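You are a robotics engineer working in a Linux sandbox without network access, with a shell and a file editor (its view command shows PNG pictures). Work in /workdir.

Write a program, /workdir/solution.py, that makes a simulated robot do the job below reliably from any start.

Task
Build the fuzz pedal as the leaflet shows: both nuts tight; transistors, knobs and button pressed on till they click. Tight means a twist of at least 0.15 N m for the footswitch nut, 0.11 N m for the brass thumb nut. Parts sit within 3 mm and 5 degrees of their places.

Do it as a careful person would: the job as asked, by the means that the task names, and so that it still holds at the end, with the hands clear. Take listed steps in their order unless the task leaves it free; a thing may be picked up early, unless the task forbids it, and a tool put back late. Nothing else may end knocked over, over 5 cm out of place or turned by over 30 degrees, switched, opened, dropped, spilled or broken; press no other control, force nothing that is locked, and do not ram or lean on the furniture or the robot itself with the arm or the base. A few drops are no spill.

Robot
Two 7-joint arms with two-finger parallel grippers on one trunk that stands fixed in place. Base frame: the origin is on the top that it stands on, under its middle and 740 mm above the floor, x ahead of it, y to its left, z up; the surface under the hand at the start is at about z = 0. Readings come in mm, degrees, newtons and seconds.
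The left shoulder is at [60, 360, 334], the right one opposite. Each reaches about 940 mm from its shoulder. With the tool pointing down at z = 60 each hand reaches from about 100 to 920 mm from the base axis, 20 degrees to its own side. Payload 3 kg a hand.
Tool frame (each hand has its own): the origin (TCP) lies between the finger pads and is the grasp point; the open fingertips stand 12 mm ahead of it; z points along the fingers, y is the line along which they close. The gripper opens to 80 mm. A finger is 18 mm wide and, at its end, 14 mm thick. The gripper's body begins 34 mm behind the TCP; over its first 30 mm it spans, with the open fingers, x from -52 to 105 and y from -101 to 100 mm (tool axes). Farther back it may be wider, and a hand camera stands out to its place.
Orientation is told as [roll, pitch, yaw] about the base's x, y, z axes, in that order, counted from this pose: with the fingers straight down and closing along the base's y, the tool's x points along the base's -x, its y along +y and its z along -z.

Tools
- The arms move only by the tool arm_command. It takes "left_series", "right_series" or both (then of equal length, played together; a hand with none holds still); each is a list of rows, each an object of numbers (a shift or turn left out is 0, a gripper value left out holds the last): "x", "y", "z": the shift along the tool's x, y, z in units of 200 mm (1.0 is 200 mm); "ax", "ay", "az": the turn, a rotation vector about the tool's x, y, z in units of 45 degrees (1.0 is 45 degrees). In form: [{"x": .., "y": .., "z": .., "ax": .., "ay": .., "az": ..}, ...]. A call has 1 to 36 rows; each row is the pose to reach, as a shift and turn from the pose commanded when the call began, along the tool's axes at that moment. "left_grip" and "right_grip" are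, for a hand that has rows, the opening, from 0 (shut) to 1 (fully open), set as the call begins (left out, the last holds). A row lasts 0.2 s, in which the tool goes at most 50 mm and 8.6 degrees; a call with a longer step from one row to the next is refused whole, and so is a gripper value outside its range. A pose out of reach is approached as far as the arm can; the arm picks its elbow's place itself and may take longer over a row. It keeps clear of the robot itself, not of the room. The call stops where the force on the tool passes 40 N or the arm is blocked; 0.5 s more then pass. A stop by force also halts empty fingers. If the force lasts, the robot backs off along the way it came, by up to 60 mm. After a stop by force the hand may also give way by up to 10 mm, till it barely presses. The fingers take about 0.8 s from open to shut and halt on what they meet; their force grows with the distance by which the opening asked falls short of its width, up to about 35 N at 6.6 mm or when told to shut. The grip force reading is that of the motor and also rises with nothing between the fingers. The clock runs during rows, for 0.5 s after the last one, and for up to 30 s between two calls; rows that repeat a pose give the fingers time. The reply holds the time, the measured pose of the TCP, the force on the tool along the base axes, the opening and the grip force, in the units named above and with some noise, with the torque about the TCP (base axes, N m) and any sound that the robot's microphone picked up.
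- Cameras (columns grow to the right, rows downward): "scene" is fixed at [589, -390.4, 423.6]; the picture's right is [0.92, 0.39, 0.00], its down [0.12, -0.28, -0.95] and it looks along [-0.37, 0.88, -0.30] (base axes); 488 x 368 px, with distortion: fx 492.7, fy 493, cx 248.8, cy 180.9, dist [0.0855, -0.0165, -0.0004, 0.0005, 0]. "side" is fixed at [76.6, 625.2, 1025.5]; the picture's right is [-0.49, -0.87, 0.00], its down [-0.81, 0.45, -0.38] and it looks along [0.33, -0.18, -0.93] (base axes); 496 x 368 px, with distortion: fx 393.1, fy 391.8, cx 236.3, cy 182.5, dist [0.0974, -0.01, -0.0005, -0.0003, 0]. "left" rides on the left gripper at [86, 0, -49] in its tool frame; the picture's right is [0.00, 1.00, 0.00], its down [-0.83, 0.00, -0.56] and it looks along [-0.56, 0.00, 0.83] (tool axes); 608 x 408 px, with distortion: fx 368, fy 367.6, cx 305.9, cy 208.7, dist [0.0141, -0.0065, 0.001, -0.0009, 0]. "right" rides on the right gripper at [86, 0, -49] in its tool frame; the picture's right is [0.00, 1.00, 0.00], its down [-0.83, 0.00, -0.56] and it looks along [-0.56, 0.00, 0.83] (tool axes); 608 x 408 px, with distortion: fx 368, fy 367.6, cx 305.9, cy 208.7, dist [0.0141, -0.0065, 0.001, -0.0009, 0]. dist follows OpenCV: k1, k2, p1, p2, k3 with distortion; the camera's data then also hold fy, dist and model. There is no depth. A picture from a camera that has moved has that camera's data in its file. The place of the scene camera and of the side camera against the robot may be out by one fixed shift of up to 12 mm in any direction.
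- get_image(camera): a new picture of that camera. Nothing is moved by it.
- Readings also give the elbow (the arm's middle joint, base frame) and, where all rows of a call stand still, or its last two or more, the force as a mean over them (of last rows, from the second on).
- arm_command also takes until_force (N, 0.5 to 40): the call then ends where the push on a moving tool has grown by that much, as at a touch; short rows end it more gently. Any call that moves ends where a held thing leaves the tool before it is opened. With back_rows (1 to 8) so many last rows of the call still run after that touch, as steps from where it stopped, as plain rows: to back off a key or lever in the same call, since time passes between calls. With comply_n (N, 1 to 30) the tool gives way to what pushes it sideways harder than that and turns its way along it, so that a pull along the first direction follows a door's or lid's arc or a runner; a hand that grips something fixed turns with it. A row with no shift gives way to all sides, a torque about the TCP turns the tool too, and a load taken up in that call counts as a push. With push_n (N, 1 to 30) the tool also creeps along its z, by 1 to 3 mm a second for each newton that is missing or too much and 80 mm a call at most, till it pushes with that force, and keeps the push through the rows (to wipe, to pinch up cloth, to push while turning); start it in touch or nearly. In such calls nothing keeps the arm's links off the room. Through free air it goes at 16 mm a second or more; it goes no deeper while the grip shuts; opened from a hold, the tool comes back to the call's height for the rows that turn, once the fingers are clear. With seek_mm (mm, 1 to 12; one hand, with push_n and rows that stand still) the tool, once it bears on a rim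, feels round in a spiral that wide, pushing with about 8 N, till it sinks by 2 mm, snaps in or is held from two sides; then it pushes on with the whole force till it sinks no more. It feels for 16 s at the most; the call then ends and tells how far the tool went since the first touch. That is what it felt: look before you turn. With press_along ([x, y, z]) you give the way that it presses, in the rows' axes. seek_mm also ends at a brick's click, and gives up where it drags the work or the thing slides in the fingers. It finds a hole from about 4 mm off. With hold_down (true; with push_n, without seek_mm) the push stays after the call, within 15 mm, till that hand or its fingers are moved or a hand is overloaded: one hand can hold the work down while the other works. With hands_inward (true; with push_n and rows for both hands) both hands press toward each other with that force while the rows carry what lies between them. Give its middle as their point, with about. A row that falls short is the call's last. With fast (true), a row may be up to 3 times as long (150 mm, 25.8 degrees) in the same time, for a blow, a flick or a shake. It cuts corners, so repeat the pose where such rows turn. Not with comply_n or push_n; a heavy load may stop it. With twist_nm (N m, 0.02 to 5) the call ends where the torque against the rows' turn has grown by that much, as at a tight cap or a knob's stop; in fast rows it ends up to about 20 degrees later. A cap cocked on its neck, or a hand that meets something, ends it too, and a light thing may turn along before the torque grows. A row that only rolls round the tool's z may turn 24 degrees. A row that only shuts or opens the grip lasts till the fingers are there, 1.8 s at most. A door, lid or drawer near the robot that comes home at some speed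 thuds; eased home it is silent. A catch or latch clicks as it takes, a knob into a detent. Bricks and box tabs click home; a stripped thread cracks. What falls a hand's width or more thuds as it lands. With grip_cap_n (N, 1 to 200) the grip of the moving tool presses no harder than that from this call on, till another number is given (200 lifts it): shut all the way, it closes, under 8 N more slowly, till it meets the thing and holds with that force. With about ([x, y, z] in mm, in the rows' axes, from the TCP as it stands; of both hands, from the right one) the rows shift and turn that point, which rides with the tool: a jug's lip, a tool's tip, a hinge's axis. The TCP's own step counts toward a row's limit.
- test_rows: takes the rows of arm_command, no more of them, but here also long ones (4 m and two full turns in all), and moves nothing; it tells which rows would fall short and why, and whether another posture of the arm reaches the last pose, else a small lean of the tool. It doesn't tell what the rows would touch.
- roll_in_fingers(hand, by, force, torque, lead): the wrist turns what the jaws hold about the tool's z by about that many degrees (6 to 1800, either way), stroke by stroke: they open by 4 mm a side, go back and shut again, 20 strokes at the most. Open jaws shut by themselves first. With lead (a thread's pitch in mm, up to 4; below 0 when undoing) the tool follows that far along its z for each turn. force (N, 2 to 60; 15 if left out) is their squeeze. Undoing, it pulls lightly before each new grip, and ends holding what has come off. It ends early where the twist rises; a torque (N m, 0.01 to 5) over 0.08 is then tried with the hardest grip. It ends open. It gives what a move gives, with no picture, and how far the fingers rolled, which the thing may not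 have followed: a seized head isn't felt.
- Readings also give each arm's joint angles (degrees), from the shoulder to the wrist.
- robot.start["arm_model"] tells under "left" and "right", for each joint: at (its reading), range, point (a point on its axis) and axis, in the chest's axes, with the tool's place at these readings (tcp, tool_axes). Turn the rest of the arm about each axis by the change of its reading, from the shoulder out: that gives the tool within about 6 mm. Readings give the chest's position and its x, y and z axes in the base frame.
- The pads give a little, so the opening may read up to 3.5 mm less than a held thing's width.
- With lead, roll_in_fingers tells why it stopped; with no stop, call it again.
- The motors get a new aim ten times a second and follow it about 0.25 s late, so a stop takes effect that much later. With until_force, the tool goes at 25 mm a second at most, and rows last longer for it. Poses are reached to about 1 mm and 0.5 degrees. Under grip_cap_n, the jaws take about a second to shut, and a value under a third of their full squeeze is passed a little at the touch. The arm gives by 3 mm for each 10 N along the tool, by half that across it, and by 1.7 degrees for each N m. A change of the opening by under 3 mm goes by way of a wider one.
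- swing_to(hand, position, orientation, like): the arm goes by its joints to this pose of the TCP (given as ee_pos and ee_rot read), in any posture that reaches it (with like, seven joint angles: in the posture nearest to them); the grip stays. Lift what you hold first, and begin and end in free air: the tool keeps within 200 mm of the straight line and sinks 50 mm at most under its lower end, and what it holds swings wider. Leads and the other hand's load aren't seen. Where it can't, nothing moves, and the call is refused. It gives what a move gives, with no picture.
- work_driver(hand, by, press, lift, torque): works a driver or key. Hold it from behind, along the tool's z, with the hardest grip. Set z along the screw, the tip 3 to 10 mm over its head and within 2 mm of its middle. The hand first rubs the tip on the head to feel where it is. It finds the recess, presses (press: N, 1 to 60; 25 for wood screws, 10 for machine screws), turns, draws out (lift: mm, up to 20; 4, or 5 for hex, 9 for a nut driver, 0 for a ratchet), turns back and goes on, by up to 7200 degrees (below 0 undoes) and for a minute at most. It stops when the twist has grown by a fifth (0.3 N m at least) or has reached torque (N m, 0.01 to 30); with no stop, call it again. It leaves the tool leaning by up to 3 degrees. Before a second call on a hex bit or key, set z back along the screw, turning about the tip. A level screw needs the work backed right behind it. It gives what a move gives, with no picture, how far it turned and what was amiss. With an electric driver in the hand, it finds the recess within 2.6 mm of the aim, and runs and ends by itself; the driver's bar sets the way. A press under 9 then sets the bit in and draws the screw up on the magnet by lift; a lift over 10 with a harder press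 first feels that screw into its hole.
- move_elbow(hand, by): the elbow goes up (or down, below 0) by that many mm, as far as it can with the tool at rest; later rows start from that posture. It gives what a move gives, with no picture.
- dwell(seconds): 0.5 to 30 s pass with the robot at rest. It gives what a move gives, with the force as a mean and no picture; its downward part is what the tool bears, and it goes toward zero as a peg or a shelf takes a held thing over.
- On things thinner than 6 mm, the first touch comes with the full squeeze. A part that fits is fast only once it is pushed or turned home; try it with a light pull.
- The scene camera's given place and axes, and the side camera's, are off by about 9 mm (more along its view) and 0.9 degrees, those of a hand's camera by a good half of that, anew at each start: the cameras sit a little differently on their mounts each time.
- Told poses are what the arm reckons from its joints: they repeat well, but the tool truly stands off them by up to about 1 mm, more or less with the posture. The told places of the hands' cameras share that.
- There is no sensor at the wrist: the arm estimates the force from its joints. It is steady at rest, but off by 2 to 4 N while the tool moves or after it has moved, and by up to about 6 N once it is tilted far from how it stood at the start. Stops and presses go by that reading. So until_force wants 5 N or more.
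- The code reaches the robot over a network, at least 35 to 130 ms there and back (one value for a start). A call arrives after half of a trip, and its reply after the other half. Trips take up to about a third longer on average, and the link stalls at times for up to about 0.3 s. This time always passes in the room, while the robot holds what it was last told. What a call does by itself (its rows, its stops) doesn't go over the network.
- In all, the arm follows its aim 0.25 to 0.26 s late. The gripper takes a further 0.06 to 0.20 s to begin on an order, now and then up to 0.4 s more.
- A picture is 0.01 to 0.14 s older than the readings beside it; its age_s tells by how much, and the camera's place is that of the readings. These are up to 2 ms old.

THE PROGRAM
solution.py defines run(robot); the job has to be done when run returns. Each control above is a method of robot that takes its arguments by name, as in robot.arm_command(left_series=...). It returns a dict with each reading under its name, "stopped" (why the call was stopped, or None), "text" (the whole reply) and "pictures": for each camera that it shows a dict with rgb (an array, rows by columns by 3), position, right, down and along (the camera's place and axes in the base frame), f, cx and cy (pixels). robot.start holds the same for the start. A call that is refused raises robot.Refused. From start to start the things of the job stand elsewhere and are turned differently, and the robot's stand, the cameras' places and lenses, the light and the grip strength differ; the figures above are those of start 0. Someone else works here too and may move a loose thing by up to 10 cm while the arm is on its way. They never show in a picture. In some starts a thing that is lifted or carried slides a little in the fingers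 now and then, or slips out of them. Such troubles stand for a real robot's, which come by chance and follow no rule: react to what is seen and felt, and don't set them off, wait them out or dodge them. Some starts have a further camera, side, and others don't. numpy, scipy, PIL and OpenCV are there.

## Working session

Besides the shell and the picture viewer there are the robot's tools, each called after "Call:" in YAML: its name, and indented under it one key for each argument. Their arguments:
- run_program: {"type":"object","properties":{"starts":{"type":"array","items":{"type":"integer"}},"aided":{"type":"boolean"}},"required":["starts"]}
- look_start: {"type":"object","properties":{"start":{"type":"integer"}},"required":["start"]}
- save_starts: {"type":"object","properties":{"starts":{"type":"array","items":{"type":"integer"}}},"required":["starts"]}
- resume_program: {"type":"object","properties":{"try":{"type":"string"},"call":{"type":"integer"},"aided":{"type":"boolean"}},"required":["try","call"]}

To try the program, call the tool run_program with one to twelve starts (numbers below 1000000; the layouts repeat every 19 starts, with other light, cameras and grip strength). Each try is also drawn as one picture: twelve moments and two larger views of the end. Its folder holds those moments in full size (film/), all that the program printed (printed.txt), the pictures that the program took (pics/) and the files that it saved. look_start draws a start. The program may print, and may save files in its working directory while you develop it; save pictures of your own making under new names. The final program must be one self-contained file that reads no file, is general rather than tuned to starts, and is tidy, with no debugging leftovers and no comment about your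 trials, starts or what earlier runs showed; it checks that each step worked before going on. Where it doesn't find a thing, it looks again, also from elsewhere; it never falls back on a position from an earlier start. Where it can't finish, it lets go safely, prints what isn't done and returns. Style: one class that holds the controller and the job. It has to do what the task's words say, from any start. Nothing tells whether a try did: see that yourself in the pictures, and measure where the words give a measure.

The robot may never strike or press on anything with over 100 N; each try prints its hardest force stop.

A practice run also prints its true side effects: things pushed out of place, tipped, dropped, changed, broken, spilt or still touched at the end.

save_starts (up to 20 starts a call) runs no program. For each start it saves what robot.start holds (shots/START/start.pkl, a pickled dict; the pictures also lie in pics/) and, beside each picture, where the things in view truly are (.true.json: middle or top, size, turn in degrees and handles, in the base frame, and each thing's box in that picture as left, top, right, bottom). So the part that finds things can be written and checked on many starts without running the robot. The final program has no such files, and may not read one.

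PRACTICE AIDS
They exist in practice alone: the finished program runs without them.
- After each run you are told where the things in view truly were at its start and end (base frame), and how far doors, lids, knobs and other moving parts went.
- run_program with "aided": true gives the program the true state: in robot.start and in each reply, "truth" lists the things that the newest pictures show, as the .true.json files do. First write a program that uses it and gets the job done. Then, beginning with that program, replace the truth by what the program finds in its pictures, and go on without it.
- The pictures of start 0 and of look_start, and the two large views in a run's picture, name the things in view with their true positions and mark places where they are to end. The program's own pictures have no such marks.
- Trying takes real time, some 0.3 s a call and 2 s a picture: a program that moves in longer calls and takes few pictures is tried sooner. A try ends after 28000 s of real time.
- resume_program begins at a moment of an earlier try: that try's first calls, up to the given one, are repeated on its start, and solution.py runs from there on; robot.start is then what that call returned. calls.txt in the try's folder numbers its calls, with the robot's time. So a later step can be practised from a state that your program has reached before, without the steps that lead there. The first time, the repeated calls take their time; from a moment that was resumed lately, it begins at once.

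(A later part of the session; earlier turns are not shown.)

```bash
cd /workdir; cat src/00_head.py src/10_init.py src/20_arm.py
```

```text
"""Build the fuzz pedal as its leaflet shows.

Lengths are in mm, poses are 4 x 4 matrices in the base frame. A part's frame has its origin under
its middle, z up and x towards the end of the pedal that carries the tall stud.
"""
import heapq
from itertools import islice
from types import SimpleNamespace

import cv2
import numpy as np
from scipy.spatial.transform import Rotation


def box(x, y, length, width, low, high):
    return ('box', x, y, length / 2, width / 2, low, high)


def cylinder(x, y, diameter, low, high, top_diameter=None):
    return ('cylinder', x, y, diameter / 2, (top_diameter or diameter) / 2, low, high)


def rim(x, y, diameter, height):
    return ('rim', x, y, diameter / 2, diameter / 2, height, height)


def frame(x=0.0, y=0.0, z=0.0, yaw=0.0, pitch=0.0, roll=0.0):
    pose = np.eye(4)
    pose[:3, :3] = Rotation.from_euler('xyz', [roll, pitch, yaw], degrees=True).as_matrix()
    pose[:3, 3] = x, y, z
    return pose


def nudge(vector):
    """The pose made of a shift and a rotation vector in degrees."""
    pose = np.eye(4)
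    pose[:3, :3] = cv2.Rodrigues(np.radians(np.array(vector[3:], float)))[0]
    pose[:3, 3] = vector[:3]
    return pose


def offset(start, end):
    """Shift and rotation vector (degrees) from one pose to another, along the first one's axes."""
    change = inverse(start) @ end
    return np.r_[change[:3, 3], Rotation.from_matrix(change[:3, :3]).as_rotvec(degrees=True)]


def carry(pose, points):
    moved = points @ np.swapaxes(pose[..., :3, :3], -1, -2)
    return moved + (pose[:3, 3] if pose.ndim == 2 else pose[:, None, :3, 3])


def above(pose, rise):
    """The tool pose drawn back along the fingers till it is so much higher."""
    pose = np.array(pose)
    pose[..., :3, 3] += pose[..., :3, 2] * rise / np.minimum(pose[..., 2:3, 2], -0.5)
    return pose


def heading(pose):
    return np.degrees(np.arctan2(pose[1, 0], pose[0, 0]))


def length(vectors):
    return np.sqrt((np.asarray(vectors) ** 2).sum(-1))


def solid(*gaps):
    """Signed distance from a box, given the distances from its faces."""
    gaps = np.array(gaps)
    return np.sqrt((np.maximum(gaps, 0) ** 2).sum(0)) + np.minimum(gaps.max(0), 0)


def on_side(kind):
    """The pose of a part that lies on its side, from the point under its middle, with x towards its top."""
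    _, _, _, radius, top_radius, _, height = SHAPES[kind][0]
    return frame(-height / 2, 0, (radius + top_radius) / 2, pitch=90)


def upright(pose):
    return pose[2, 2] > 0.5


def among(thing, things):
    return any(thing is other for other in things)


inverse = np.linalg.inv
BOTH = (1, -1)
HANDS = ('left', 'right')
FIXED = (0, 0, 0, 0, 0, 0)
DOWN = np.diag([-1.0, 1.0, -1.0, 1.0])

# The arm's links as (offset along x, twist about x, offset along z), and balls that cover each link.
LINKS = [(0, 0, 0), (0, -90, 0), (0, 90, 316), (82.5, 90, 0), (-82.5, -90, 384), (0, 90, 0), (88, 90, 0)]
WRIST_TO_TCP = 207
BALLS = np.array(
    [(0, 0, y, z, r) for y, z, r in ((-75, 0, 60), (-30, -50, 60), (0, -120, 60), (0, -180, 60))]
    + [(1, 0, y, z, r) for y, z, r in ((0, 75, 60), (-55, 35, 60), (-120, 0, 60), (-175, 0, 60))]
    + [(2, 0, 0, -85, 58), (2, 45, 30, -40, 56), (2, 82, 58, 0, 58)]
    + [(3, 0, 0, 56, 58), (3, -45, 45, 30, 56), (3, -82, 95, 0, 60)]
    + [(4, 0, 0, -220, 60), (4, 0, 45, -170, 50), (4, 0, 82, -120, 36), (4, 0, 92, -65, 40), (4, 0, 75, 0, 56)]
    + [(5, 0, 0, 5, 54), (5, 85, 32, 0, 52), (5, 88, -15, 0, 48), (6, 0, 0, 75, 48)]
    + [(7, 0, y, z, r) for y in (-74, -38, 0, 38, 74) for z, r in ((-62, 30), (-95, 33))]
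    + [(7, 0, 64, -122, 30), (7, 0, -64, -122, 30), (7, -28, 0, -62, 30), (7, -28, 0, -92, 30)]
    + [(7, 93, 0, -72, 25), (7, 50, 0, -100, 20), (7, 0, 0, -8, 20)], float)
HAND_CORNERS = np.array([(-52, y, z) for y in (-22, 0, 22) for z in (-46, -100)] + [(93.5, 0, -48), (112, 0, -80)]
                        + [(x, y, -38) for x in (-28, 28) for y in range(-100, 101, 25)])
# Points of the hand, and how far the robot keeps each from the axis of an arm's column.
KEEP_OFF = np.array([(x, y * side, z, r) for side in BOTH for x, y, z, r in (
    (0, 78, -49, 122), (-2, 82, -96, 118), (106, 9, -70, 101), (-47, 14, -49, 103), (9, 0, -126, 154), (0, 15, 0, 85))])
OUTER_BALLS = slice(18, None)
INNER_BALLS = slice(0, 9)
PARKED = np.radians([0, -30, 0, -105, 0, 90, 0])

SHAPES = {
    'base': [box(0, 0, 180, 64, 2.5, 6), box(-62, 0, 27.8, 27.8, 6, 24.7), box(-62, 0, 21.6, 21.6, 24.7, 24.7),
             cylinder(-14, 0, 6, 6, 43), cylinder(70, 0, 6, 6, 55.8)]
    + [cylinder(x, 20 * side, 5, 6, 26) for x in (-4, 64) for side in BOTH]
    + [box(30 + 26.6 * end, 0, 2.8, 33.6, 6, 13.7) for end in BOTH]
    + [box(30 + 20.1 * end, 15.4 * side, 15.8, 2.8, 6, 13.7) for end in BOTH for side in BOTH],
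    'battery': [box(0, 0, 48.5, 26.5, 0, 17.5)],
    'board': [box(0, 0, 103, 46, 0, 1.65), rim(-41.5, 0, 7.8, 1.65), rim(42.5, 0, 7.8, 1.65)]
    + [piece for side in BOTH for piece in (
        cylinder(-17.5, 13.5 * side, 16, 1.65, 6.1), rim(-17.5, 13.5 * side, 10.45, 6.1),
        cylinder(10.5, 14.5 * side, 15.8, 1.65, 18.15), cylinder(10.5, 14.5 * side, 6, 18.15, 34.8))],
    'transistor': [cylinder(0, 0, 9.5, 0, 14.3)],
    'spacer': [cylinder(0, 0, 13, 0, 16.4), rim(0, 0, 7, 16.4)],
    'footswitch': [box(0, 0, 19.6, 19.6, 0, 27), cylinder(0, 0, 11.2, 27, 40), cylinder(0, 0, 7.7, 40, 49)],
    'cover': [box(0, 0, 172, 56, 0, 43), rim(-62, 0, 13.4, 43), rim(70, 0, 7.5, 43),
              rim(38, 14.5, 8.75, 43), rim(38, -14.5, 8.75, 43)],
    'thumb nut': [cylinder(0, 0, 15.6, 0, 10), rim(0, 0, 6.7, 10)],
    'footswitch nut': [cylinder(0, 0, 23.2, 0, 8.4), rim(0, 0, 12.6, 8.4)],
    'knob': [cylinder(0, 0, 17, 0, 14, 15), rim(0, 0, 11, 14.3)],
    'button': [cylinder(0, 0, 22, 0, 10)],
    'guitar knob': [cylinder(0, 0, 23.5, 0, 15, 22), rim(0, 0, 17.2, 15.5)],
    'guitar switch tip': [cylinder(0, 0, 12, 0, 17.2, 6.4)],
}
# The colours of each kind of thing and where they show; the first one is where the search for it starts.
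PAINT = {
    'cover': [('yellow', rim(-42, 0, 8, 43)), ('yellow', box(0, 0, 164, 49, 43, 43)), ('plain', box(0, 0, 220, 104, 22, 22))],
    'base': [('dark', rim(-62, 0, 8, 18)), ('dark', box(-62, 0, 24.5, 24.5, 24, 24)), ('dark', box(3.4, 0, 0.1, 30, 12, 12)),
             ('dark', box(56.6, 0, 0.1, 30, 12, 12)), ('not dark', box(-62, 0, 46, 54, 6, 6))],
    'board': [('green', rim(32, 0, 4, 1)), ('green', box(0, 0, 97, 40, 1, 1)), ('plain', box(0, 0, 115, 58, 0, 0)),
              ('light', rim(-17.5, 13.5, 13.2, 6)), ('light', rim(-17.5, -13.5, 13.2, 6))],
    'battery': [('green', rim(16, 0, 4, 17.5)), ('green', box(0, 0, 42, 22, 17.5, 17.5))],
    'footswitch': [('blue', rim(0, 0, 16, 14)), ('blue', box(0, 0, 17, 17, 26, 26))],
    'transistor': [('red', rim(0, 0, 4, 12))],
    'thumb nut': [('yellow', rim(0, 0, 12, 9))],
    'spacer': [('light', rim(0, 0, 10, 16.7))],
    'knob': [('light', rim(0, 0, 13.5, 14))],
    'footswitch nut': [('odd', rim(0, 0, 19, 9)), ('plain', rim(0, 0, 19, 9))],
    'button': [('dark', rim(0, 0, 17, 9)), ('dark', rim(0, 0, 7, 11))],
    'guitar knob': [('dark', rim(0, 0, 21.5, 12))],
    'guitar switch tip': [('light', rim(0, 0, 4, 14))],
}
# Further colours that show when a thing stands alone on the table.
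PAINT_ALONE = {
    'cover': [('dark', rim(-62, 0, 3, 43))],
    'base': [('plain', box(30, 0, 24, 14, 6, 6))],
    'board': [],
    'battery': [('plain', box(0, 0, 68, 46, 9, 9))],
    'footswitch': [('plain', rim(0, 0, 50, 14))],
    'transistor': [('plain', rim(0, 0, 24, 8))],
    'thumb nut': [('plain', rim(0, 0, 28, 5))],
    'spacer': [('not light', rim(0, 0, 2, 16.7)), ('not light', rim(0, 0, 24, 14))],
    'knob': [('not light', rim(0, 0, 28, 10)), ('not dark', rim(0, 0, 4, 14.7))],
    'footswitch nut': [('not light', rim(0, 0, 4, 9)), ('not odd', rim(0, 0, 42, 4))],
    'button': [('not dark', rim(0, 0, 38, 5))],
    'guitar knob': [('not dark', rim(0, 0, 9, 15)), ('not dark', rim(0, 0, 42, 7))],
    'guitar switch tip': [('not light', rim(0, 0, 20, 10))],
}
# Points that are white on the battery's label, and green when it lies the other way round.
LABEL = np.array([(x, y, 17.5) for x, y in ((-5.5, 5), (2.5, 8), (2.5, 2.3), (-1, 2.2), (-2.7, -5), (2, -6.7))])
ANY_TURN = tuple(range(0, 360, 15))
SYMMETRY = {'base': (0,), 'battery': (0,), 'board': (0,), 'cover': (0,), 'footswitch': (0, 90, 180, 270)}
SEARCH_TURNS = {**dict.fromkeys(SYMMETRY, (-6, -3, 0, 3, 6)), 'footswitch': range(-42, 45, 7)}
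# How a part is held: where (x, y), how far the fingertips stay over its foot, its width there, and the hand's turns.
HOLDS = {
    'base': [(-14, 0, 30, 6, ANY_TURN[::2])],
    'battery': [(0, 0, 4, 26.5, (0, 180))],
    'board': [(10.5, 0, 5, 44.8, (0, 180))],
    'transistor': [(0, 0, 6.5, 9.6, (0,))],
    'spacer': [(0, 0, 5, 13, (0,))],
    'footswitch': [(0, 0, 10, 19.8, (0,))],
    'cover': [(-34, 0, 20, 56, (0,)), (34, 0, 20, 56, (180,))],
    'thumb nut': [(0, 0, 2.5, 16, (0,))],
    'footswitch nut': [(0, 0, 2.5, 24, (0,))],
    'knob': [(0, 0, 3, 16.5, (0,))],
    'button': [(0, 0, 2.5, 22, (0,))],
}
# Further holds that serve to fetch a part from a tight corner, but not to fit it.
SPARE_HOLDS = {
    'base': [(-62, 0, 10, 27.8, (0, 90, 180, 270)), (70, 0, 40, 6, ANY_TURN[::2])],
    'battery': [(0, 0, 4, 48, (90, 270)), (14, 0, 4, 26.5, (0, 180)), (-14, 0, 4, 26.5, (0, 180))],
    'board': [(10.5, 14.5 * side, 20, 6, ANY_TURN[::2]) for side in BOTH],
    'transistor': [(0, 0, 2, 9.6, (0,))],
    'spacer': [(0, 0, 2, 13, (0,))],
    'footswitch': [(0, 0, 28, 11.8, (0, 22, 45, 68))],
    'cover': [(x, 0, 20, 56, (0, 180)) for x in (0, 54, -54, 74, -74)],
}
# Leans of the hand, each with how far the part then stands ahead of the grasp point.
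LEANS = [(0, 0), (-18, 0), (20, 0), (-34, 0), (40, 0), (-34, 4), (55, 3), (-34, 7), (55, 7)]
# Leans of the hand for taking a part that lies on its side and for standing it up; it rights itself by the rest.
TUMBLES = [(-34, 45), (45, -34)]
PECKS = [(0, 0), (1, 0), (-1, 0), (0, 1), (0, -1), (1.4, 1), (-1.4, -1), (1.4, -1), (-1.4, 1), (2.2, 0), (-2.2, 0)]
CALIBRATION_VIEWS = [(0, 0, (-70, -20, 200)), (0, 0, (70, -20, 200)), (60, 30, (0, 0, 200)), (120, 0, (0, -55, 170)),
                     (180, 25, (-70, -20, 210)), (180, 25, (70, -20, 210)), (240, 0, (0, 25, 220)), (300, 30, (0, -45, 190))]
HOVER = 72
ATTEMPTS = 9
WALL_GAP = 14
LARGE = ('cover', 'board', 'base')
# The leaflet's steps: part, what it goes on, its seat there, how far over the seat it is still clear, and the way.
STEPS = [SimpleNamespace(kind=kind, host=host, seat=frame(*seat), entry=entry, way=way) for kind, host, seat, entry, way in (
    ('battery', 'base', (30, 0, 6), 8, 'lay'),
    ('board', 'base', (27.5, 0, 26), 31, 'lay'),
    ('transistor', 'board', (-17.5, 13.5, 1.65), 4.5, 'press'),
    ('transistor', 'board', (-17.5, -13.5, 1.65), 4.5, 'press'),
    ('spacer', 'base', (-14, 0, 27.65), 16.5, 'lay'),
    ('spacer', 'base', (70, 0, 27.65), 29.5, 'lay'),
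    ('footswitch', 'base', (-62, 0, 18), 7, 'lay'),
    ('cover', 'base', (0, 0, 6), 62, 'lay'),
    ('thumb nut', 'cover', (70, 0, 43), 8, 'screw'),
    ('footswitch nut', 'cover', (-62, 0, 43), 20, 'screw'),
    ('knob', 'cover', (38, 14.5, 45), 11, 'press'),
    ('knob', 'cover', (38, -14.5, 45), 11, 'press'),
    ('button', 'cover', (-62, 0, 54), 9, 'press'))]
TIGHT = {'thumb nut': 0.11, 'footswitch nut': 0.15}
THREAD_PITCH = 1.0
THREAD_LENGTH = 6.0
TWIST_ERROR = 0.25
STRANGERS = ['guitar knob'] * 3 + ['guitar switch tip']
LEAFLET_LEAN = np.radians(27)
TRAVEL_FLOOR = 74


class PedalBuilder:
    """Controls both arms, finds the parts with the hand cameras and builds the pedal."""

    def __init__(self, robot):
        self.robot = robot
        self.wall = 530.0
        self.leaflet = frame(450, 600)
        self.things = [SimpleNamespace(kind=kind, pose=None, seat=None, near=None)
                       for kind in ['base'] + [step.kind for step in STEPS] + STRANGERS]
        self.things[0].seat = np.eye(4)
        self.random, self.whim = np.random.default_rng(1), 0.0
        self.known_edges, self.fittings, self.reserved = {}, [], []
        self.todo, self.resumed = list(STEPS), None
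        self.arms = [self.make_arm(hand) for hand in HANDS]

    def log(self, *words):
        print(*words)

    def trace(self, *words):
        pass

    # ---------------------------------------------------------------- kinematics

    def make_arm(self, hand):
        model = self.robot.start['arm_model'][hand]
        side = -1 if hand == 'left' else 1
        sign = np.array([side, 1, side, -1, side, -1, side])
        zero = np.array([0, 0, 0, 0, 0, 180, 45 * side])
        limits = np.sort(np.radians(np.array(model['range']) * sign[:, None] + zero[:, None]), axis=1)
        arm = SimpleNamespace(
            name=hand, sign=sign, zero=zero, low=limits[:, 0], high=limits[:, 1],
            shoulder=np.add(model['point'][0], self.robot.start['chest position']),
            flange=frame(z=WRIST_TO_TCP), calibrated=False, load=None, roadmap=None, refused=[],
            parked=PARKED + np.radians(zero) * (np.arange(7) == 6))
        arm.low[4], arm.high[4], arm.high[5] = np.radians([-135, 135, 195])
        self.note(self.robot.start, arm)
        arm.flange = frame(z=WRIST_TO_TCP, yaw=45 * round(heading(inverse(self.links(arm, arm.q)[0, 7]) @ arm.pose) / 45))
        arm.aim, arm.camera = arm.pose, inverse(arm.pose) @ self.camera_pose(self.robot.start['pictures'][hand])
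        return arm

    @staticmethod
    def links(arm, postures):
        """The frames of the seven links and of the tool, for each posture."""
        postures = np.atleast_2d(postures)
        frames = np.zeros((len(postures), 8, 4, 4))
        pose = np.eye(4)
        pose[:3, 3] = arm.shoulder
        for joint, (along, twist, up) in enumerate(LINKS):
            c, s = np.cos(postures[:, joint]), np.sin(postures[:, joint])
            ct, st = np.cos(np.radians(twist)), np.sin(np.radians(twist))
            step = np.zeros((len(postures), 4, 4))
            step[:, :3, 0] = np.c_[c, s * ct, s * st]
            step[:, :3, 1] = np.c_[-s, c * ct, c * st]
            step[:, :3, 2] = 0, -st, ct
            step[:, :, 3] = along, -st * up, ct * up, 1
            pose = frames[:, joint] = pose @ step
        frames[:, 7] = pose @ arm.flange
        return frames

    @staticmethod
    def postures(arm, poses, step=5):
        """All postures that give the tool poses, by the last joint's angle, and the pose that each one gives."""
        last = np.arange(arm.low[6] + 0.05, arm.high[6], np.radians(step))
        index = np.repeat(np.arange(len(poses)), len(last))
        q7 = np.tile(last, len(poses))[:, None]
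        hub = (np.asarray(poses) @ inverse(arm.flange))[index]
        x6 = hub[:, :3, 0] * np.cos(q7) - hub[:, :3, 1] * np.sin(q7)
        y6 = -hub[:, :3, 2]
        z6 = np.cross(x6, y6)
        reach = hub[:, :3, 3] - LINKS[6][0] * x6 - arm.shoulder
< truncated lines 307-353 >
...ostures):
        frames = self.links(arm, postures)[:, BALLS[:, 0].astype(int)]
        return (frames[..., :3, :3] @ BALLS[:, 1:4, None])[..., 0] + frames[..., :3, 3]

    # ---------------------------------------------------------------- clearances

    def room_gap(self, points):
        """Distance of points from the walls, the leaflets, the mast and the feet of both arms."""
        x, y, z = np.moveaxis(points, -1, 0)
        u, v, _ = np.moveaxis(carry(inverse(self.leaflet), points), -1, 0)
        gaps = [self.wall - y, y + 540, self.leaflet[0, 3] + 205 - x,
                solid(z * np.sin(LEAFLET_LEAN) - u * np.cos(LEAFLET_LEAN), v - 210, z - 268),
                solid(np.hypot(x, y) - 50, z - 70), solid(np.abs(x + 24) - 96, np.abs(y) - 28, np.abs(z - 92) - 16),
                np.hypot(x + 15 + 0.1 * z, y) - 28]
        for arm in self.arms:
            ahead, aside = x - arm.shoulder[0], y - arm.shoulder[1]
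            gaps.append(solid(np.hypot(ahead - np.clip(ahead, -90, 0), aside) - 73 + 0.08 * z.clip(0, 140), z - 140))
            gaps.append(solid(np.abs(ahead + 70) - 88, np.abs(aside) - 94, z - 22))
        return np.min(gaps, 0)

    def tool_gap(self, poses, load=None, floor=-100.0):
        """The least distance of the hand and its load from the room, and from the zone that the robot keeps free."""
        hand = BALLS[BALLS[:, 0] == 7]
        balls, marks = carry(poses, hand[:, 1:4]), carry(poses, KEEP_OFF[:, :3])
        gaps = np.minimum(self.room_gap(balls), balls[..., 2] - floor) - hand[:, 4]
        gaps[:, -1] += 10
        gaps = [gaps] + [length(marks[..., :2] - arm.shoulder[:2] * (1.07, 0.983)) - KEEP_OFF[:, 3] + 2 for arm in self.arms]
        if load:
            points = carry(poses @ load.grip, self.cloud(load.kind, 25))
            gaps.append(np.minimum(self.room_gap(points) + 8, points[..., 2] - floor))
        return np.hstack(gaps).min(1)

    def arm_gap(self, arm, postures, floor=-100.0, beside=None):
        """The least distance of the arm from the room and the robot, and of the hand and its load from a floor.

        The other arm is taken as parked, unless its posture is given.
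        """
        postures = np.atleast_2d(postures)
        balls, radius = self.balls(arm, postures), BALLS[:, 4]
        other, limb = self.other(arm), (BALLS[:, 0] > 0) & (BALLS[:, 0] < 7)
        gap = (np.minimum(self.room_gap(balls[:, limb]), balls[:, limb, 2] - 25) - radius[limb]).min(1)
        folded = np.degrees(postures[:, 3] - 0.3 * postures[:, 4]) + 179
        gap = np.min([gap, self.wall - 60 - balls[:, 0, 1], 5 + 6 * folded], 0)
        for mine, theirs, sizes in ((OUTER_BALLS, balls[:, INNER_BALLS], radius[INNER_BALLS] + 8),
                                    (slice(4, None), self.balls(other, other.parked if beside is None else beside), radius + 5)):
            own = balls[:, mine]
            square = (own ** 2).sum(2)[:, :, None] + (theirs ** 2).sum(2)[:, None] - 2 * own @ theirs.transpose(0, 2, 1)
            gap = np.minimum(gap, (np.sqrt(square.clip(0)) - radius[mine, None] - sizes).min((1, 2)))
        return np.minimum(gap, self.tool_gap(self.links(arm, postures)[:, 7], arm.load, floor))

    def cloud(self, kind, step=3.0):
        """Points on a part's edges and sides and, for the cover, on its top."""
        solids = SHAPES[kind] + [rim(x, y, 2 * a, z) for form, x, y, a, _, low, high in SHAPES[kind] if form == 'cylinder'
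                                 for z in np.arange(low + 2 * step, high, 2 * step)]
        if kind == 'cover':
            solids.append(box(0, 0, 140, 20, 43, 43))
        return self.edges(solids, step)[:, :3]

    @staticmethod
    def hand_corners(opening):
        return np.vstack([HAND_CORNERS] + [(x, side * (opening / 2 + 14), 12) for x in (-9, 9) for side in BOTH])

    def hand_gap(self, poses, opening, things):
        """For each tool pose, how near the hand is to the things; below zero if it meets the table."""
        poses, half = np.asarray(poses), opening / 2
        gaps = np.where(carry(poses, self.hand_corners(opening))[..., 2].min(1) > 0.8, 100.0, -1.0)
        for thing in things:
            near = (length(thing.pose[:3, 3] - poses[:, :3, 3]) < 300) & (gaps > 0)
            points = carry(thing.pose, self.cloud(thing.kind))
            x, y, z = np.moveaxis((points - poses[near, None, :3, 3]) @ poses[near, :3, :3], -1, 0)
            y = np.abs(y)
            parts = [solid(np.abs(x) - 9, np.abs(y - half - 7) - 7, z - 12), solid(np.abs(x) - 32, y - 102, z + 34),
                     solid(np.abs(x) - 11, np.abs(y - half - 15) - 11, z + 10), solid(np.abs(x - 26) - 78, y - 22, z + 46),
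                     solid(np.hypot(x, y) - 58, z + 110)]
            gaps[near] = np.minimum(gaps[near], np.min(parts, (0, 2)))
        return gaps

    def other(self, arm):
        return self.arms[arm is self.arms[0]]

    @staticmethod
    def idle(arm):
        return np.abs(arm.q - arm.parked).max() < 0.3

    # ---------------------------------------------------------------- moving

    @staticmethod
    def note(reply, arm):
        roll, pitch, yaw = reply[arm.name + '_ee_rot']
        arm.pose = frame(*reply[arm.name + '_ee_pos'], yaw, pitch, roll) @ DOWN
        arm.q = np.radians(np.array(reply[arm.name + '_joint angles']) * arm.sign + arm.zero)
        arm.gap = reply[arm.name + '_finger_gap']
        arm.force = np.array(reply[arm.name + '_force'])
        arm.twist = reply[arm.name + '_wrist_torque'][2]

    def call(self, control, **arguments):
        reply = getattr(self.robot, control)(**arguments)
        for arm in self.arms:
            self.note(reply, arm)
        return reply

    def send(self, arm, changes, opening=None, **options):
        """Play rows of shifts and turns; the reply tells whether they were stopped."""
        options[arm.name + '_series'] = [dict(zip(('x', 'y', 'z', 'ax', 'ay', 'az'), row.tolist()))
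                                         for row in np.array(changes) / np.repeat([200, 45], 3)]
        if opening is not None:
            options[arm.name + '_grip'] = float(np.clip(opening / 80, 0, 1))
        reply = self.call('arm_command', **options)
        arm.aim = arm.pose if reply['stopped'] or 'out of reach' in reply['text'] else arm.aim @ nudge(changes[-1])
        self.check_load(arm, reply)
        if reply['stopped'] and not options.keys() & {'until_force', 'twist_nm'}:
            raise RuntimeError('the hand was stopped on its way')
        return reply

    def check_load(self, arm, reply):
        if arm.load and (arm.gap < arm.load.width - 3 or 'left the tool' in str(reply['stopped'])):
            thing, arm.load = arm.load, None
            self.lose(thing, arm.pose[:3, 3])
            raise RuntimeError(f'the {thing.kind} slipped out of the fingers')

    def move(self, arm, *poses, step=35.0, opening=None, **options):
        """Take the tool straight to one pose after the other."""
        rows = [np.zeros(6)]
        for pose in poses:
            leg = offset(arm.aim, pose) - rows[-1]
            count = int(np.clip(np.ceil(max(length(leg[:3]) / step, length(leg[3:]) / 7)), 1, 36 // len(poses)))
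            rows += list(rows[-1] + np.linspace(0, 1, count + 1)[1:, None] * leg)
        return self.send(arm, rows[1:] or rows, opening, **options)

    def roll(self, arm, angle, opening=None, push=0.0, step=23.0, **options):
        """Set the fingers, then roll the tool about its own axis, pushed so much farther along it."""
        angles = np.linspace(0, angle, int(abs(angle) / step) + 2)
        rows = [(0, 0, push * (turned != 0) * (1 + abs(turned) / 600), 0, 0, turned) for turned in angles]
        return self.send(arm, rows, opening, **options)

    def settle(self, arm, pose):
        """Go to a pose in free air and take out what the arm is then still off by."""
        reply = self.move(arm, pose)
        for _ in range(2):
            error = offset(arm.pose, pose)
            if reply['stopped'] or length(error[:2]) < 0.6 and abs(error[2]) < 1.5 and length(error[3:]) < 0.5:
                break
            reply = self.move(arm, arm.aim @ nudge(error))
        return reply

    @staticmethod
    def allowed(arm, postures):
        """Which postures are not like one to which the robot refused to swing."""
        return np.all([np.abs(postures - old).max(1) > 0.35 for old in arm.refused] + [np.ones(len(postures))], 0)

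    def route(self, arm, goal):
        """Postures by which the arm can swing to the goal, clear of everything, or None."""
        def gaps(postures):
            return self.arm_gap(arm, postures, TRAVEL_FLOOR - 20, self.other(arm).q)

        ends = np.array([arm.q, goal])
        margin = min(20.0, gaps(ends).min() - 2)
        if arm.roadmap is None:
            random = np.random.default_rng(0)
            side = np.sign(arm.shoulder[1])
            poses = [frame(x, y * side, z, yaw) @ DOWN for x, y, z, yaw in
                     random.uniform([150, -100, 200, -180], [560, 480, 620, 180], (400, 4))]
            arm.roadmap = random.permutation(self.postures(arm, poses, 25)[0])[:900]
        tools = self.links(arm, ends)[:, 7]
        nodes = [arm.parked[None], arm.roadmap]
        for shift in ((0, 0, 30), (0, 0, 60), (0, 0, 130), (60, 0, 100), (-50, 0, 100), (60, -60, 100), (60, 60, 100)):
            lifted, reached = self.follow(arm, ends, frame(*shift) @ tools)
            nodes.append(lifted[reached])
        nodes = np.vstack(nodes)
        nodes = np.vstack([ends, nodes[(gaps(nodes) > 25) & self.allowed(arm, nodes)]])
        weights = np.array([1.5, 1.5, 1.5, 1.2, 1, 1, 0.5])
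        remaining = length((nodes - goal) * weights)
        tolls = 0.3 + bool(arm.load) * (self.links(arm, nodes)[:, 7, 2, 3] - tools[:, 2, 3].max()).clip(0) / 100
        queue, parents = [(0.0, 0.0, 0, 0)], {}
        for _ in range(4000):
            if not queue:
                break
            _, cost, node, parent = heapq.heappop(queue)
            if node in parents:
                continue
            count = int(np.abs(nodes[node] - nodes[parent]).max() / 0.05) + 2
            leg = np.linspace(nodes[parent], nodes[node], count)
            near = np.minimum(length(leg - ends[0]), length(leg - ends[1]))
            if node and (gaps(leg) < np.minimum(20, margin + 30 * near)).any():
                continue
            parents[node] = parent
            if node == 1:
                path = [1]
                while path[0]:
                    path.insert(0, parents[path[0]])
                return nodes[path]
            costs = cost + length((nodes - nodes[node]) * weights) + tolls
            for after in np.r_[1, np.argsort(costs + remaining)[:30], np.argsort(costs)[:30]]:
                heapq.heappush(queue, (costs[after] + 1.5 * remaining[after], costs[after], after, node))
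        return None

    def swing(self, arm, start, end):
        """Swing along one leg of a route, in halves where need be; False if the arm did not get to its end."""
        track = self.links(arm, np.linspace(start, end, 9))[:, 7]
        bow = track[:, :3, 3] - np.linspace(track[0, :3, 3], track[-1, :3, 3], 9)
        angles = Rotation.from_matrix((track[-1] @ DOWN)[:3, :3]).as_euler('xyz', degrees=True)
        reply = None
        if length(bow).max() < 120 and track[:, 2, 3].min() > track[[0, -1], 2, 3].min() - 30:
            try:
                reply = self.call('swing_to', hand=arm.name, position=track[-1, :3, 3].tolist(),
                                  orientation=angles.tolist(), like=((np.degrees(end) - arm.zero) * arm.sign).tolist())
            except self.robot.Refused as refusal:
                self.trace('swing refused', refusal, arm, np.degrees(arm.q).round(1).tolist(), np.degrees(end).round(1).tolist())
        if reply is None:
            middle = (start + end) / 2
            return np.abs(end - start).max() > 0.3 and self.swing(arm, start, middle) and self.swing(arm, middle, end)
        there = not reply['stopped'] and length(offset(arm.pose, track[-1])[:3]) < 8
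        self.trace('swing', arm, end, there)
        arm.aim = track[-1] if there else arm.pose
        self.check_load(arm, reply)
        return there

    def travel(self, arm, goal):
        """Park the other arm and swing to a posture; False if there is no way."""
        other = self.other(arm)
        if goal is not arm.parked and not self.idle(other) and not self.travel(other, other.parked):
            return False
        for _ in range(3):
            if np.abs(arm.q - goal).max() < 0.01:
                return True
            path = self.route(arm, goal)
            if path is None:
                break
            missed = next((end for start, end in zip(path, path[1:]) if not self.swing(arm, start, end)), None)
            if missed is None:
                return True
            if (missed == goal).all():
                break
            arm.refused.append(missed)
        arm.refused.append(goal)
        return False

    def options(self, arm, poses, rise=0.0, margin=5.0, start=None):
        """The best posture for each tool pose that the arm can take and also reach from `rise` above it.

        Gives (cost, index of the pose, posture above it), cheapest first. Postures like `start` are cheaper.
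        """
        poses = np.reshape(poses, (-1, 4, 4))
        free = np.flatnonzero(self.tool_gap(poses) > margin) if len(poses) else []
        if not len(free):
            return []
        low, index = self.postures(arm, poses[free], 5 if len(free) < 40 else 10)
        if not len(low):
            return []
        index = free[index]
        slack = np.minimum(low - arm.low, arm.high - low)
        cost = (np.clip(0.45 - slack, 0, None) ** 2).sum(1) * 25 + 0.25 * (low[:, [2, 4]] ** 2).sum(1)
        cost += 8 * np.clip(low[:, 3] + 0.8, 0, None) + self.whim * self.random.random(len(poses))[index]
        cost += 0.12 * length(low - arm.q) if start is None else 0.6 * length((low - start) * (1, 1, 1, 1, 1, 1, 0.3))
        gap = np.concatenate([self.arm_gap(arm, low[first:first + 500]) for first in range(0, len(low), 500)])
        cost += ((45 - gap).clip(0) / 20) ** 2 + ((15 - gap).clip(0) / 4) ** 2
        order = np.lexsort((cost, index))
        order = order[gap[order] > margin]
        order = order[np.arange(len(order)) - np.searchsorted(index[order], index[order]) < 8]
        high, index, cost = low[order], index[order], cost[order]
        for share in (0.5, 1) if rise and len(order) else ():
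            high, reached = self.follow(arm, high, above(poses[index], rise * share))
            cost = np.where(reached & (self.arm_gap(arm, high) > margin), cost, np.inf)
        best, usable = {}, np.flatnonzero(np.isfinite(cost) & self.allowed(arm, high))
        for i in usable[np.argsort(cost[usable])]:
            best.setdefault(index[i], (cost[i], index[i], high[i]))
        return list(best.values())
```

```bash
cd /workdir; cat src/60_job.py
```

```text
    # ---------------------------------------------------------------- the job

    def lower(self, arm, home, force):
        """Go straight down till home or a touch; gives how far short of home it ended, and whether a click came."""
        reply = self.move(arm, frame(z=home[2, 3] - arm.pose[2, 3] - 0.3 * force - 1.5) @ arm.aim, step=5, until_force=force)
        self.trace('down', force, offset(home, arm.pose), arm.force)
        return arm.pose[2, 3] - home[2, 3], 'snap' in reply['text'] or 'click' in reply['text']

    def feel_in(self, arm, home, step, forces):
        """Lower the held part into its seat, trying close by where it meets a rim."""
        for x, y in PECKS:
            if x or y:
                self.settle(arm, frame(z=short + 2.5) @ home @ frame(x, y))
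            for force in forces:
                short, clicked = self.lower(arm, home, force)
                if clicked or short < 2:
                    return short, clicked
        raise RuntimeError(f'the {step.kind} did not go in')

    def lay(self, arm, thing, home, step):
        """Lower the part into its seat, let go, and see that it sits there."""
        if arm.load:
            self.feel_in(arm, home, step, (7,))
            self.release(arm)
        else:
            self.move(arm, frame(z=HOVER) @ home)
        host, known = self.host(step), thing.pose
        seat = min((step.seat @ frame(yaw=turn) for turn in SYMMETRY.get(thing.kind, ANY_TURN)),
                   key=lambda pose: abs(offset(host.pose @ pose, known)[5]))
        thing.pose = host.pose @ seat
        share, count = self.fit([thing], [self.look_at(arm, thing)], (1.5, 1.5, 1, 0, 0, 2), reaches=(6, 4, 2.5, 1.5))
        error = offset(host.pose @ seat, thing.pose)
        self.trace('confirm', thing.kind, share, count, error)
        if share < 0.3 or length(error[:3]) > 3:
            self.lose(thing)
            raise RuntimeError(f'the {step.kind} is not in its seat')
        return seat @ nudge(error * (1, 1, 0, 0, 0, 1) * (thing.kind in LARGE))

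    def press(self, arm, thing, home, step):
        """Push the part on till it clicks: in the fingers or, if it stands on its seat, with their tips."""
        if arm.load:
            _, clicked = self.feel_in(arm, home, step, (7, 13))
        else:
            home, clicked = frame(z=SHAPES[step.kind][0][6] - HOLDS[step.kind][0][2]) @ home, False
            self.move(arm, frame(z=16) @ home)
            self.move(arm, opening=0)
        for force in (13, 19, 26):
            clicked = clicked or self.lower(arm, home, force)[1]
        if not clicked:
            raise RuntimeError(f'the {step.kind} did not click')
        if arm.load:
            self.release(arm)
        else:
            self.move(arm, frame(z=HOVER) @ home)
        return step.seat

    def wind(self, arm, start, nut, angle, twist, step=23.0):
        """Grip the nut, turn it while pressing down a little and let go; gives the angle, and whether the twist ended it."""
        width, first = HOLDS[nut.kind][0][3], arm.aim
        reply = self.roll(arm, angle, 0, 1.5, step, twist_nm=twist)
        done, held = (offset(first, arm.pose)[5] + 40) % 360 - 40, abs(arm.gap - width + 1) < 2.5
        self.trace('stroke', round(angle), done, bool(reply['stopped']), arm.pose[2, 3] - start[2, 3], arm.gap)
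        self.roll(arm, -done, width + 6)
        self.move(arm, start)
        if not held:
            self.lose(nut)
            raise RuntimeError(f'the fingers did not close on the {nut.kind}')
        return done, bool(reply['stopped'])

    def play_under(self, arm, start, nut):
        """Feel for the top of the nut and of the cover beside it; gives how far the nut still stands over the cover."""
        (_, _, _, _, _, _, height), (_, _, _, bore, _, _, _) = SHAPES[nut.kind]
        levels, over = [], frame(z=height + 7) @ start
        for opening in (2 * bore + 2, HOLDS[nut.kind][0][3] + 6):
            self.move(arm, over)
            self.move(arm, opening=opening)
            self.move(arm, frame(z=-9) @ start, step=3, until_force=8)
            levels.append(arm.pose[2, 3])
        self.move(arm, start)
        self.trace('play', levels[0] - levels[1] - height, np.array(levels) - start[2, 3])
        if levels[0] - levels[1] < height - 3:
            self.lose(nut)
            raise RuntimeError(f'the {nut.kind} is not on its thread')
        return levels[0] - levels[1] - height

    def turned_along(self, arm, host, axis):
        """Measure the host again, which may have turned about an upright axis; gives by how much."""
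        view, known = self.look(arm), host.pose
        poses = [frame(*axis, turn) @ frame(*-axis) @ known for turn in np.arange(0, -45, -1.5)]
        scores = [self.match(view, host, pose, np.zeros((1, 3)), 1)[0] - 0.003 * number for number, pose in enumerate(poses)]
        host.pose = poses[np.argmax(scores)]
        self.locate(host, [view])
        return -offset(known, host.pose)[5]

    def screw(self, arm, nut, home, step):
        """Run the nut down in long strokes, then tighten it in short, slow ones with the whole strength of the grip.

        The twist is read too roughly to go by alone. So the short strokes go on well past the seat, unless the
        twist rises far over that of a tight nut or the pedal, which is pressed on the table, turns along.
        """
        host, tight, fresh = self.host(step), TIGHT[step.kind], bool(arm.load)
        if fresh:
            self.move(arm, frame(z=home[2, 3] - arm.pose[2, 3] + 4) @ arm.aim, step=5, until_force=20)
            self.trace('on thread', offset(home, arm.pose), arm.force)
            if arm.pose[2, 3] - home[2, 3] > THREAD_LENGTH + 2:
                raise RuntimeError(f'the {step.kind} did not meet its thread')
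        back, forth = self.roll_room(arm, arm.q, home)
        self.roll(arm, back)
        nut.pose, arm.load = host.pose @ step.seat, None
        start = frame(z=home[2, 3] - arm.aim[2, 3] + 1.3) @ arm.aim
        play = THREAD_LENGTH if fresh else self.play_under(arm, start, nut)
        for _ in range(3):
            if play > 1.1:
                angle = 360 * (play - 0.7) / THREAD_PITCH
                while angle > 20:
                    angle -= max(self.wind(arm, start, nut, min(angle, forth - back), tight + 0.1)[0], 30)
                play = self.play_under(arm, start, nut)
        if play > 1.1:
            raise RuntimeError(f'the {step.kind} does not run down its thread')
        self.turned_along(arm, host, start[:3, 3])
        along = stops = 0
        for number in range(int(18 * (max(play, 0) / THREAD_PITCH + 0.9))):
            stops += self.wind(arm, start @ frame(yaw=number % 3 * 10), nut, 20, tight + TWIST_ERROR, 2.5)[1]
            along += self.turned_along(arm, host, start[:3, 3])
            if along > 5 or stops > 1:
                break
        self.trace('tightened', number, along, stops)
        if self.play_under(arm, start, nut) > 0.6:
            raise RuntimeError(f'the {step.kind} is not all the way down')
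        self.move(arm, above(arm.aim, HOVER))
        return step.seat

    def seat_stances(self, arm, step):
        """The stances in which the arm can bring its load, or else its open fingers, to the step's seat."""
        seats = [self.host(step).pose @ step.seat]
        if arm.load:
            return self.placings(arm, seats)
        others = [thing for thing in self.known() if thing.kind != step.kind or thing.seat is not None]
        return self.stances(arm, self.holds(step.kind, seats, self.grips(step.kind)[:1], 6, others))

    def approach(self, arm, step):
        """Bring the hand just over the step's seat; gives the tool pose with the part home."""
        host, grip, stances = self.host(step), self.grips(step.kind)[0], self.seat_stances(arm, step)
        if not stances:
            raise RuntimeError(f'the hand cannot get at the seat of the {step.kind}')
        if step.way == 'screw':
            stances = sorted(stances[:8], key=lambda each: each.cost - np.ptp(self.roll_room(arm, each.posture, each.tool)) / 40)
        seat = inverse(host.pose) @ stances[0].place

        def home():
            return host.pose @ seat @ (inverse(arm.load.grip) if arm.load else grip.pose)

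        self.reach(arm, self.vantage(arm, stances[0].posture, host))
        views = [self.look(arm)]
        self.locate(host, views, 12)
        if arm.load:
            self.check_grip(arm, views[-1])
        self.move(arm, frame(z=HOVER) @ home(), frame(z=step.entry + 6) @ home(), opening=None if arm.load else grip.width + 6)
        views.append(self.look(arm))
        self.locate(host, views)
        if arm.load:
            self.check_grip(arm, views[-1])
        self.settle(arm, frame(z=step.entry + 3) @ home())
        self.trace('over', offset(home(), arm.pose))
        return home()

    def host(self, step):
        return next(thing for thing in self.things if thing.kind == step.host)

    def effort(self, place):
        """The cost of the hardest step on a base at this place."""
        if not self.fittings:
            built = [SimpleNamespace(kind='base', pose=np.eye(4))]
            for step in STEPS:
                seat = next(thing.pose for thing in built if thing.kind == step.host) @ step.seat
                self.fittings.append([hold.tool for hold in self.holds(step.kind, [seat], self.grips(step.kind), 5, built)])
                built.append(SimpleNamespace(kind=step.kind, pose=seat))
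        hardest = 0.0
        for step, tools in zip(STEPS, self.fittings):
            costs, wanted = [99.0], 10 if step.way == 'screw' else 1
            for arm in self.arms[::-1]:
                if min(costs) > max(hardest, 4) and hardest < 99:
                    costs += [cost for cost, _, _ in self.options(arm, place @ np.array(tools), HOVER, 15)[wanted - 1:wanted]]
            hardest = max(hardest, min(costs))
        return hardest

    def lay_out(self):
        """Give the bare base a place where the arms can work on it and the pedal will be in no part's way."""
        base, loose = self.things[0], self.loose()
        fixed = [thing for thing in self.known(base) if not among(thing, loose)]
        takes = [self.takes(thing, fixed) for thing in loose]
        stuck = [thing for thing in loose if not self.takes(thing, fixed + [base])]

        def pedal(place):
            return [SimpleNamespace(kind='cover', pose=place @ frame(z=z)) for z in (0, 22)]

        def in_the_way(place):
            return [thing for thing, ways in zip(loose, takes) if ways and not any(
                self.hand_gap([take.tool], take.grip.width + 10, pedal(place))[0] > 2 for take in ways)]

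        def trouble(place):
            moves = sum(30 if among(thing, stuck) else 2 for thing in in_the_way(place))
            return max(self.effort(place), 4) + moves + 2.5 * (place is not base.pose)

        places, self.reserved = [base.pose], []
        if trouble(base.pose) > 6.5:
            large = [thing for thing in self.known(base) if thing.kind in LARGE or thing.kind not in HOLDS]
            for things in (self.known(base), large):
                places += islice(self.free_places(base, base.pose[:3, 3], 0, heading(base.pose), things), 10)
        for place in sorted(places, key=trouble)[:6]:
            self.reserved, staying = pedal(place), place is base.pose
            blocking = in_the_way(place) + [thing for thing in loose if not staying and self.apart(thing, self.reserved[0]) < 12]
            cleared = all(self.relocate(thing, lambda: self.free_places(thing, place[:3, 3], 200))
                          for thing in loose if among(thing, blocking))
            if cleared and (staying or self.relocate(base, lambda: [place])):
                break
        self.reserved = []

    def fetch(self, step):
        """Take a loose part for the step in a grip that allows to fit it; gives the arm."""
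        loose = [thing for thing in self.things if thing.kind == step.kind and thing.seat is None]
        seat = self.host(step).pose @ step.seat

        def suits(place):
            known, thing.pose = thing.pose, place
            plan, thing.pose = self.plan(thing, [seat]), known
            return plan

        def places():
            return self.free_places(thing, seat[:3, 3], yaw=heading(seat))

        for _ in range(3):
            plans = [plan for plan in (self.plan(thing, [seat]) for thing in loose) if plan]
            if plans:
                plan = min(plans, key=lambda plan: plan.cost)
                self.pick(plan)
                return plan.take.arm
            for thing in sorted(loose, key=lambda thing: not self.takes(thing, self.known(thing))):
                if self.relocate(thing, lambda: filter(suits, places())) or self.relocate(thing, places):
                    break
            else:
                break
        raise RuntimeError(f'the {step.kind} is out of reach')

    def waiting(self, step):
        """A loose part that already stands on the step's seat, if there is one."""
        for thing in self.loose():
            errors = np.abs([offset(self.host(step).pose @ step.seat @ frame(yaw=turn), thing.pose)
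                             for turn in SYMMETRY.get(step.kind, ANY_TURN)])
            if thing.kind == step.kind and (errors < (3.5, 3.5, 9, 8, 8, 8)).all(1).any():
                return thing
        return None

    def do_step(self, step):
        """Fit the step's part; one that was dropped on its seat is left there at the first go, and a nut always."""
        self.find_missing()
        thing = self.waiting(step)
        if thing and (step.way == 'screw' or step is not self.resumed):
            self.resumed = step
            arm = min(self.arms, key=lambda arm: min([99] + [stance.cost for stance in self.seat_stances(arm, step)]) + 9 * (not arm.calibrated))
        else:
            if step is STEPS[0]:
                self.lay_out()
            arm = self.fetch(step)
            thing = arm.load
        host = self.host(step)
        thing.seat = host.seat @ getattr(self, step.way)(arm, thing, self.approach(arm, step), step)
        self.put(host, host.pose)

    def recover(self):
        """Draw the hands up out of the work and put back what they hold."""
        for arm in self.arms:
            if arm.pose[2, 3] < 130:
                self.move(arm, above(arm.aim, 135 - arm.pose[2, 3]))
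            if arm.load:
                thing, origin = arm.load, arm.load.origin
                thing.origin = None
                self.set_down(arm, islice(self.free_places(thing, arm.pose[:3, 3]), 12) if origin is None else [origin])

    def persist(self, action, *arguments):
        """Do something, starting afresh after each setback; gives the last setback if it never worked."""
        for attempt in range(ATTEMPTS):
            self.whim = min(attempt, 3)
            try:
                if attempt:
                    self.recover()
                action(*arguments)
                return None
            except (RuntimeError, self.robot.Refused) as setback:
                self.trace('SETBACK', setback)
                reason = setback
        return reason

    def park(self):
        for arm in sorted(self.arms, key=lambda arm: arm.pose[2, 3]):
            self.reach(arm, arm.parked)

    def build(self):
        trouble = self.persist(self.find_all)
        while self.todo and not trouble:
            self.trace('==== STEP', self.todo[0].kind)
            for arm in self.arms:
                arm.refused.clear()
            trouble = self.persist(self.do_step, self.todo[0])
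            if not trouble:
                self.todo.pop(0)
        if trouble:
            print(f'Not done: {", ".join(step.kind for step in self.todo)} ({trouble}).')
            self.persist(self.recover)
        self.persist(self.park)
```

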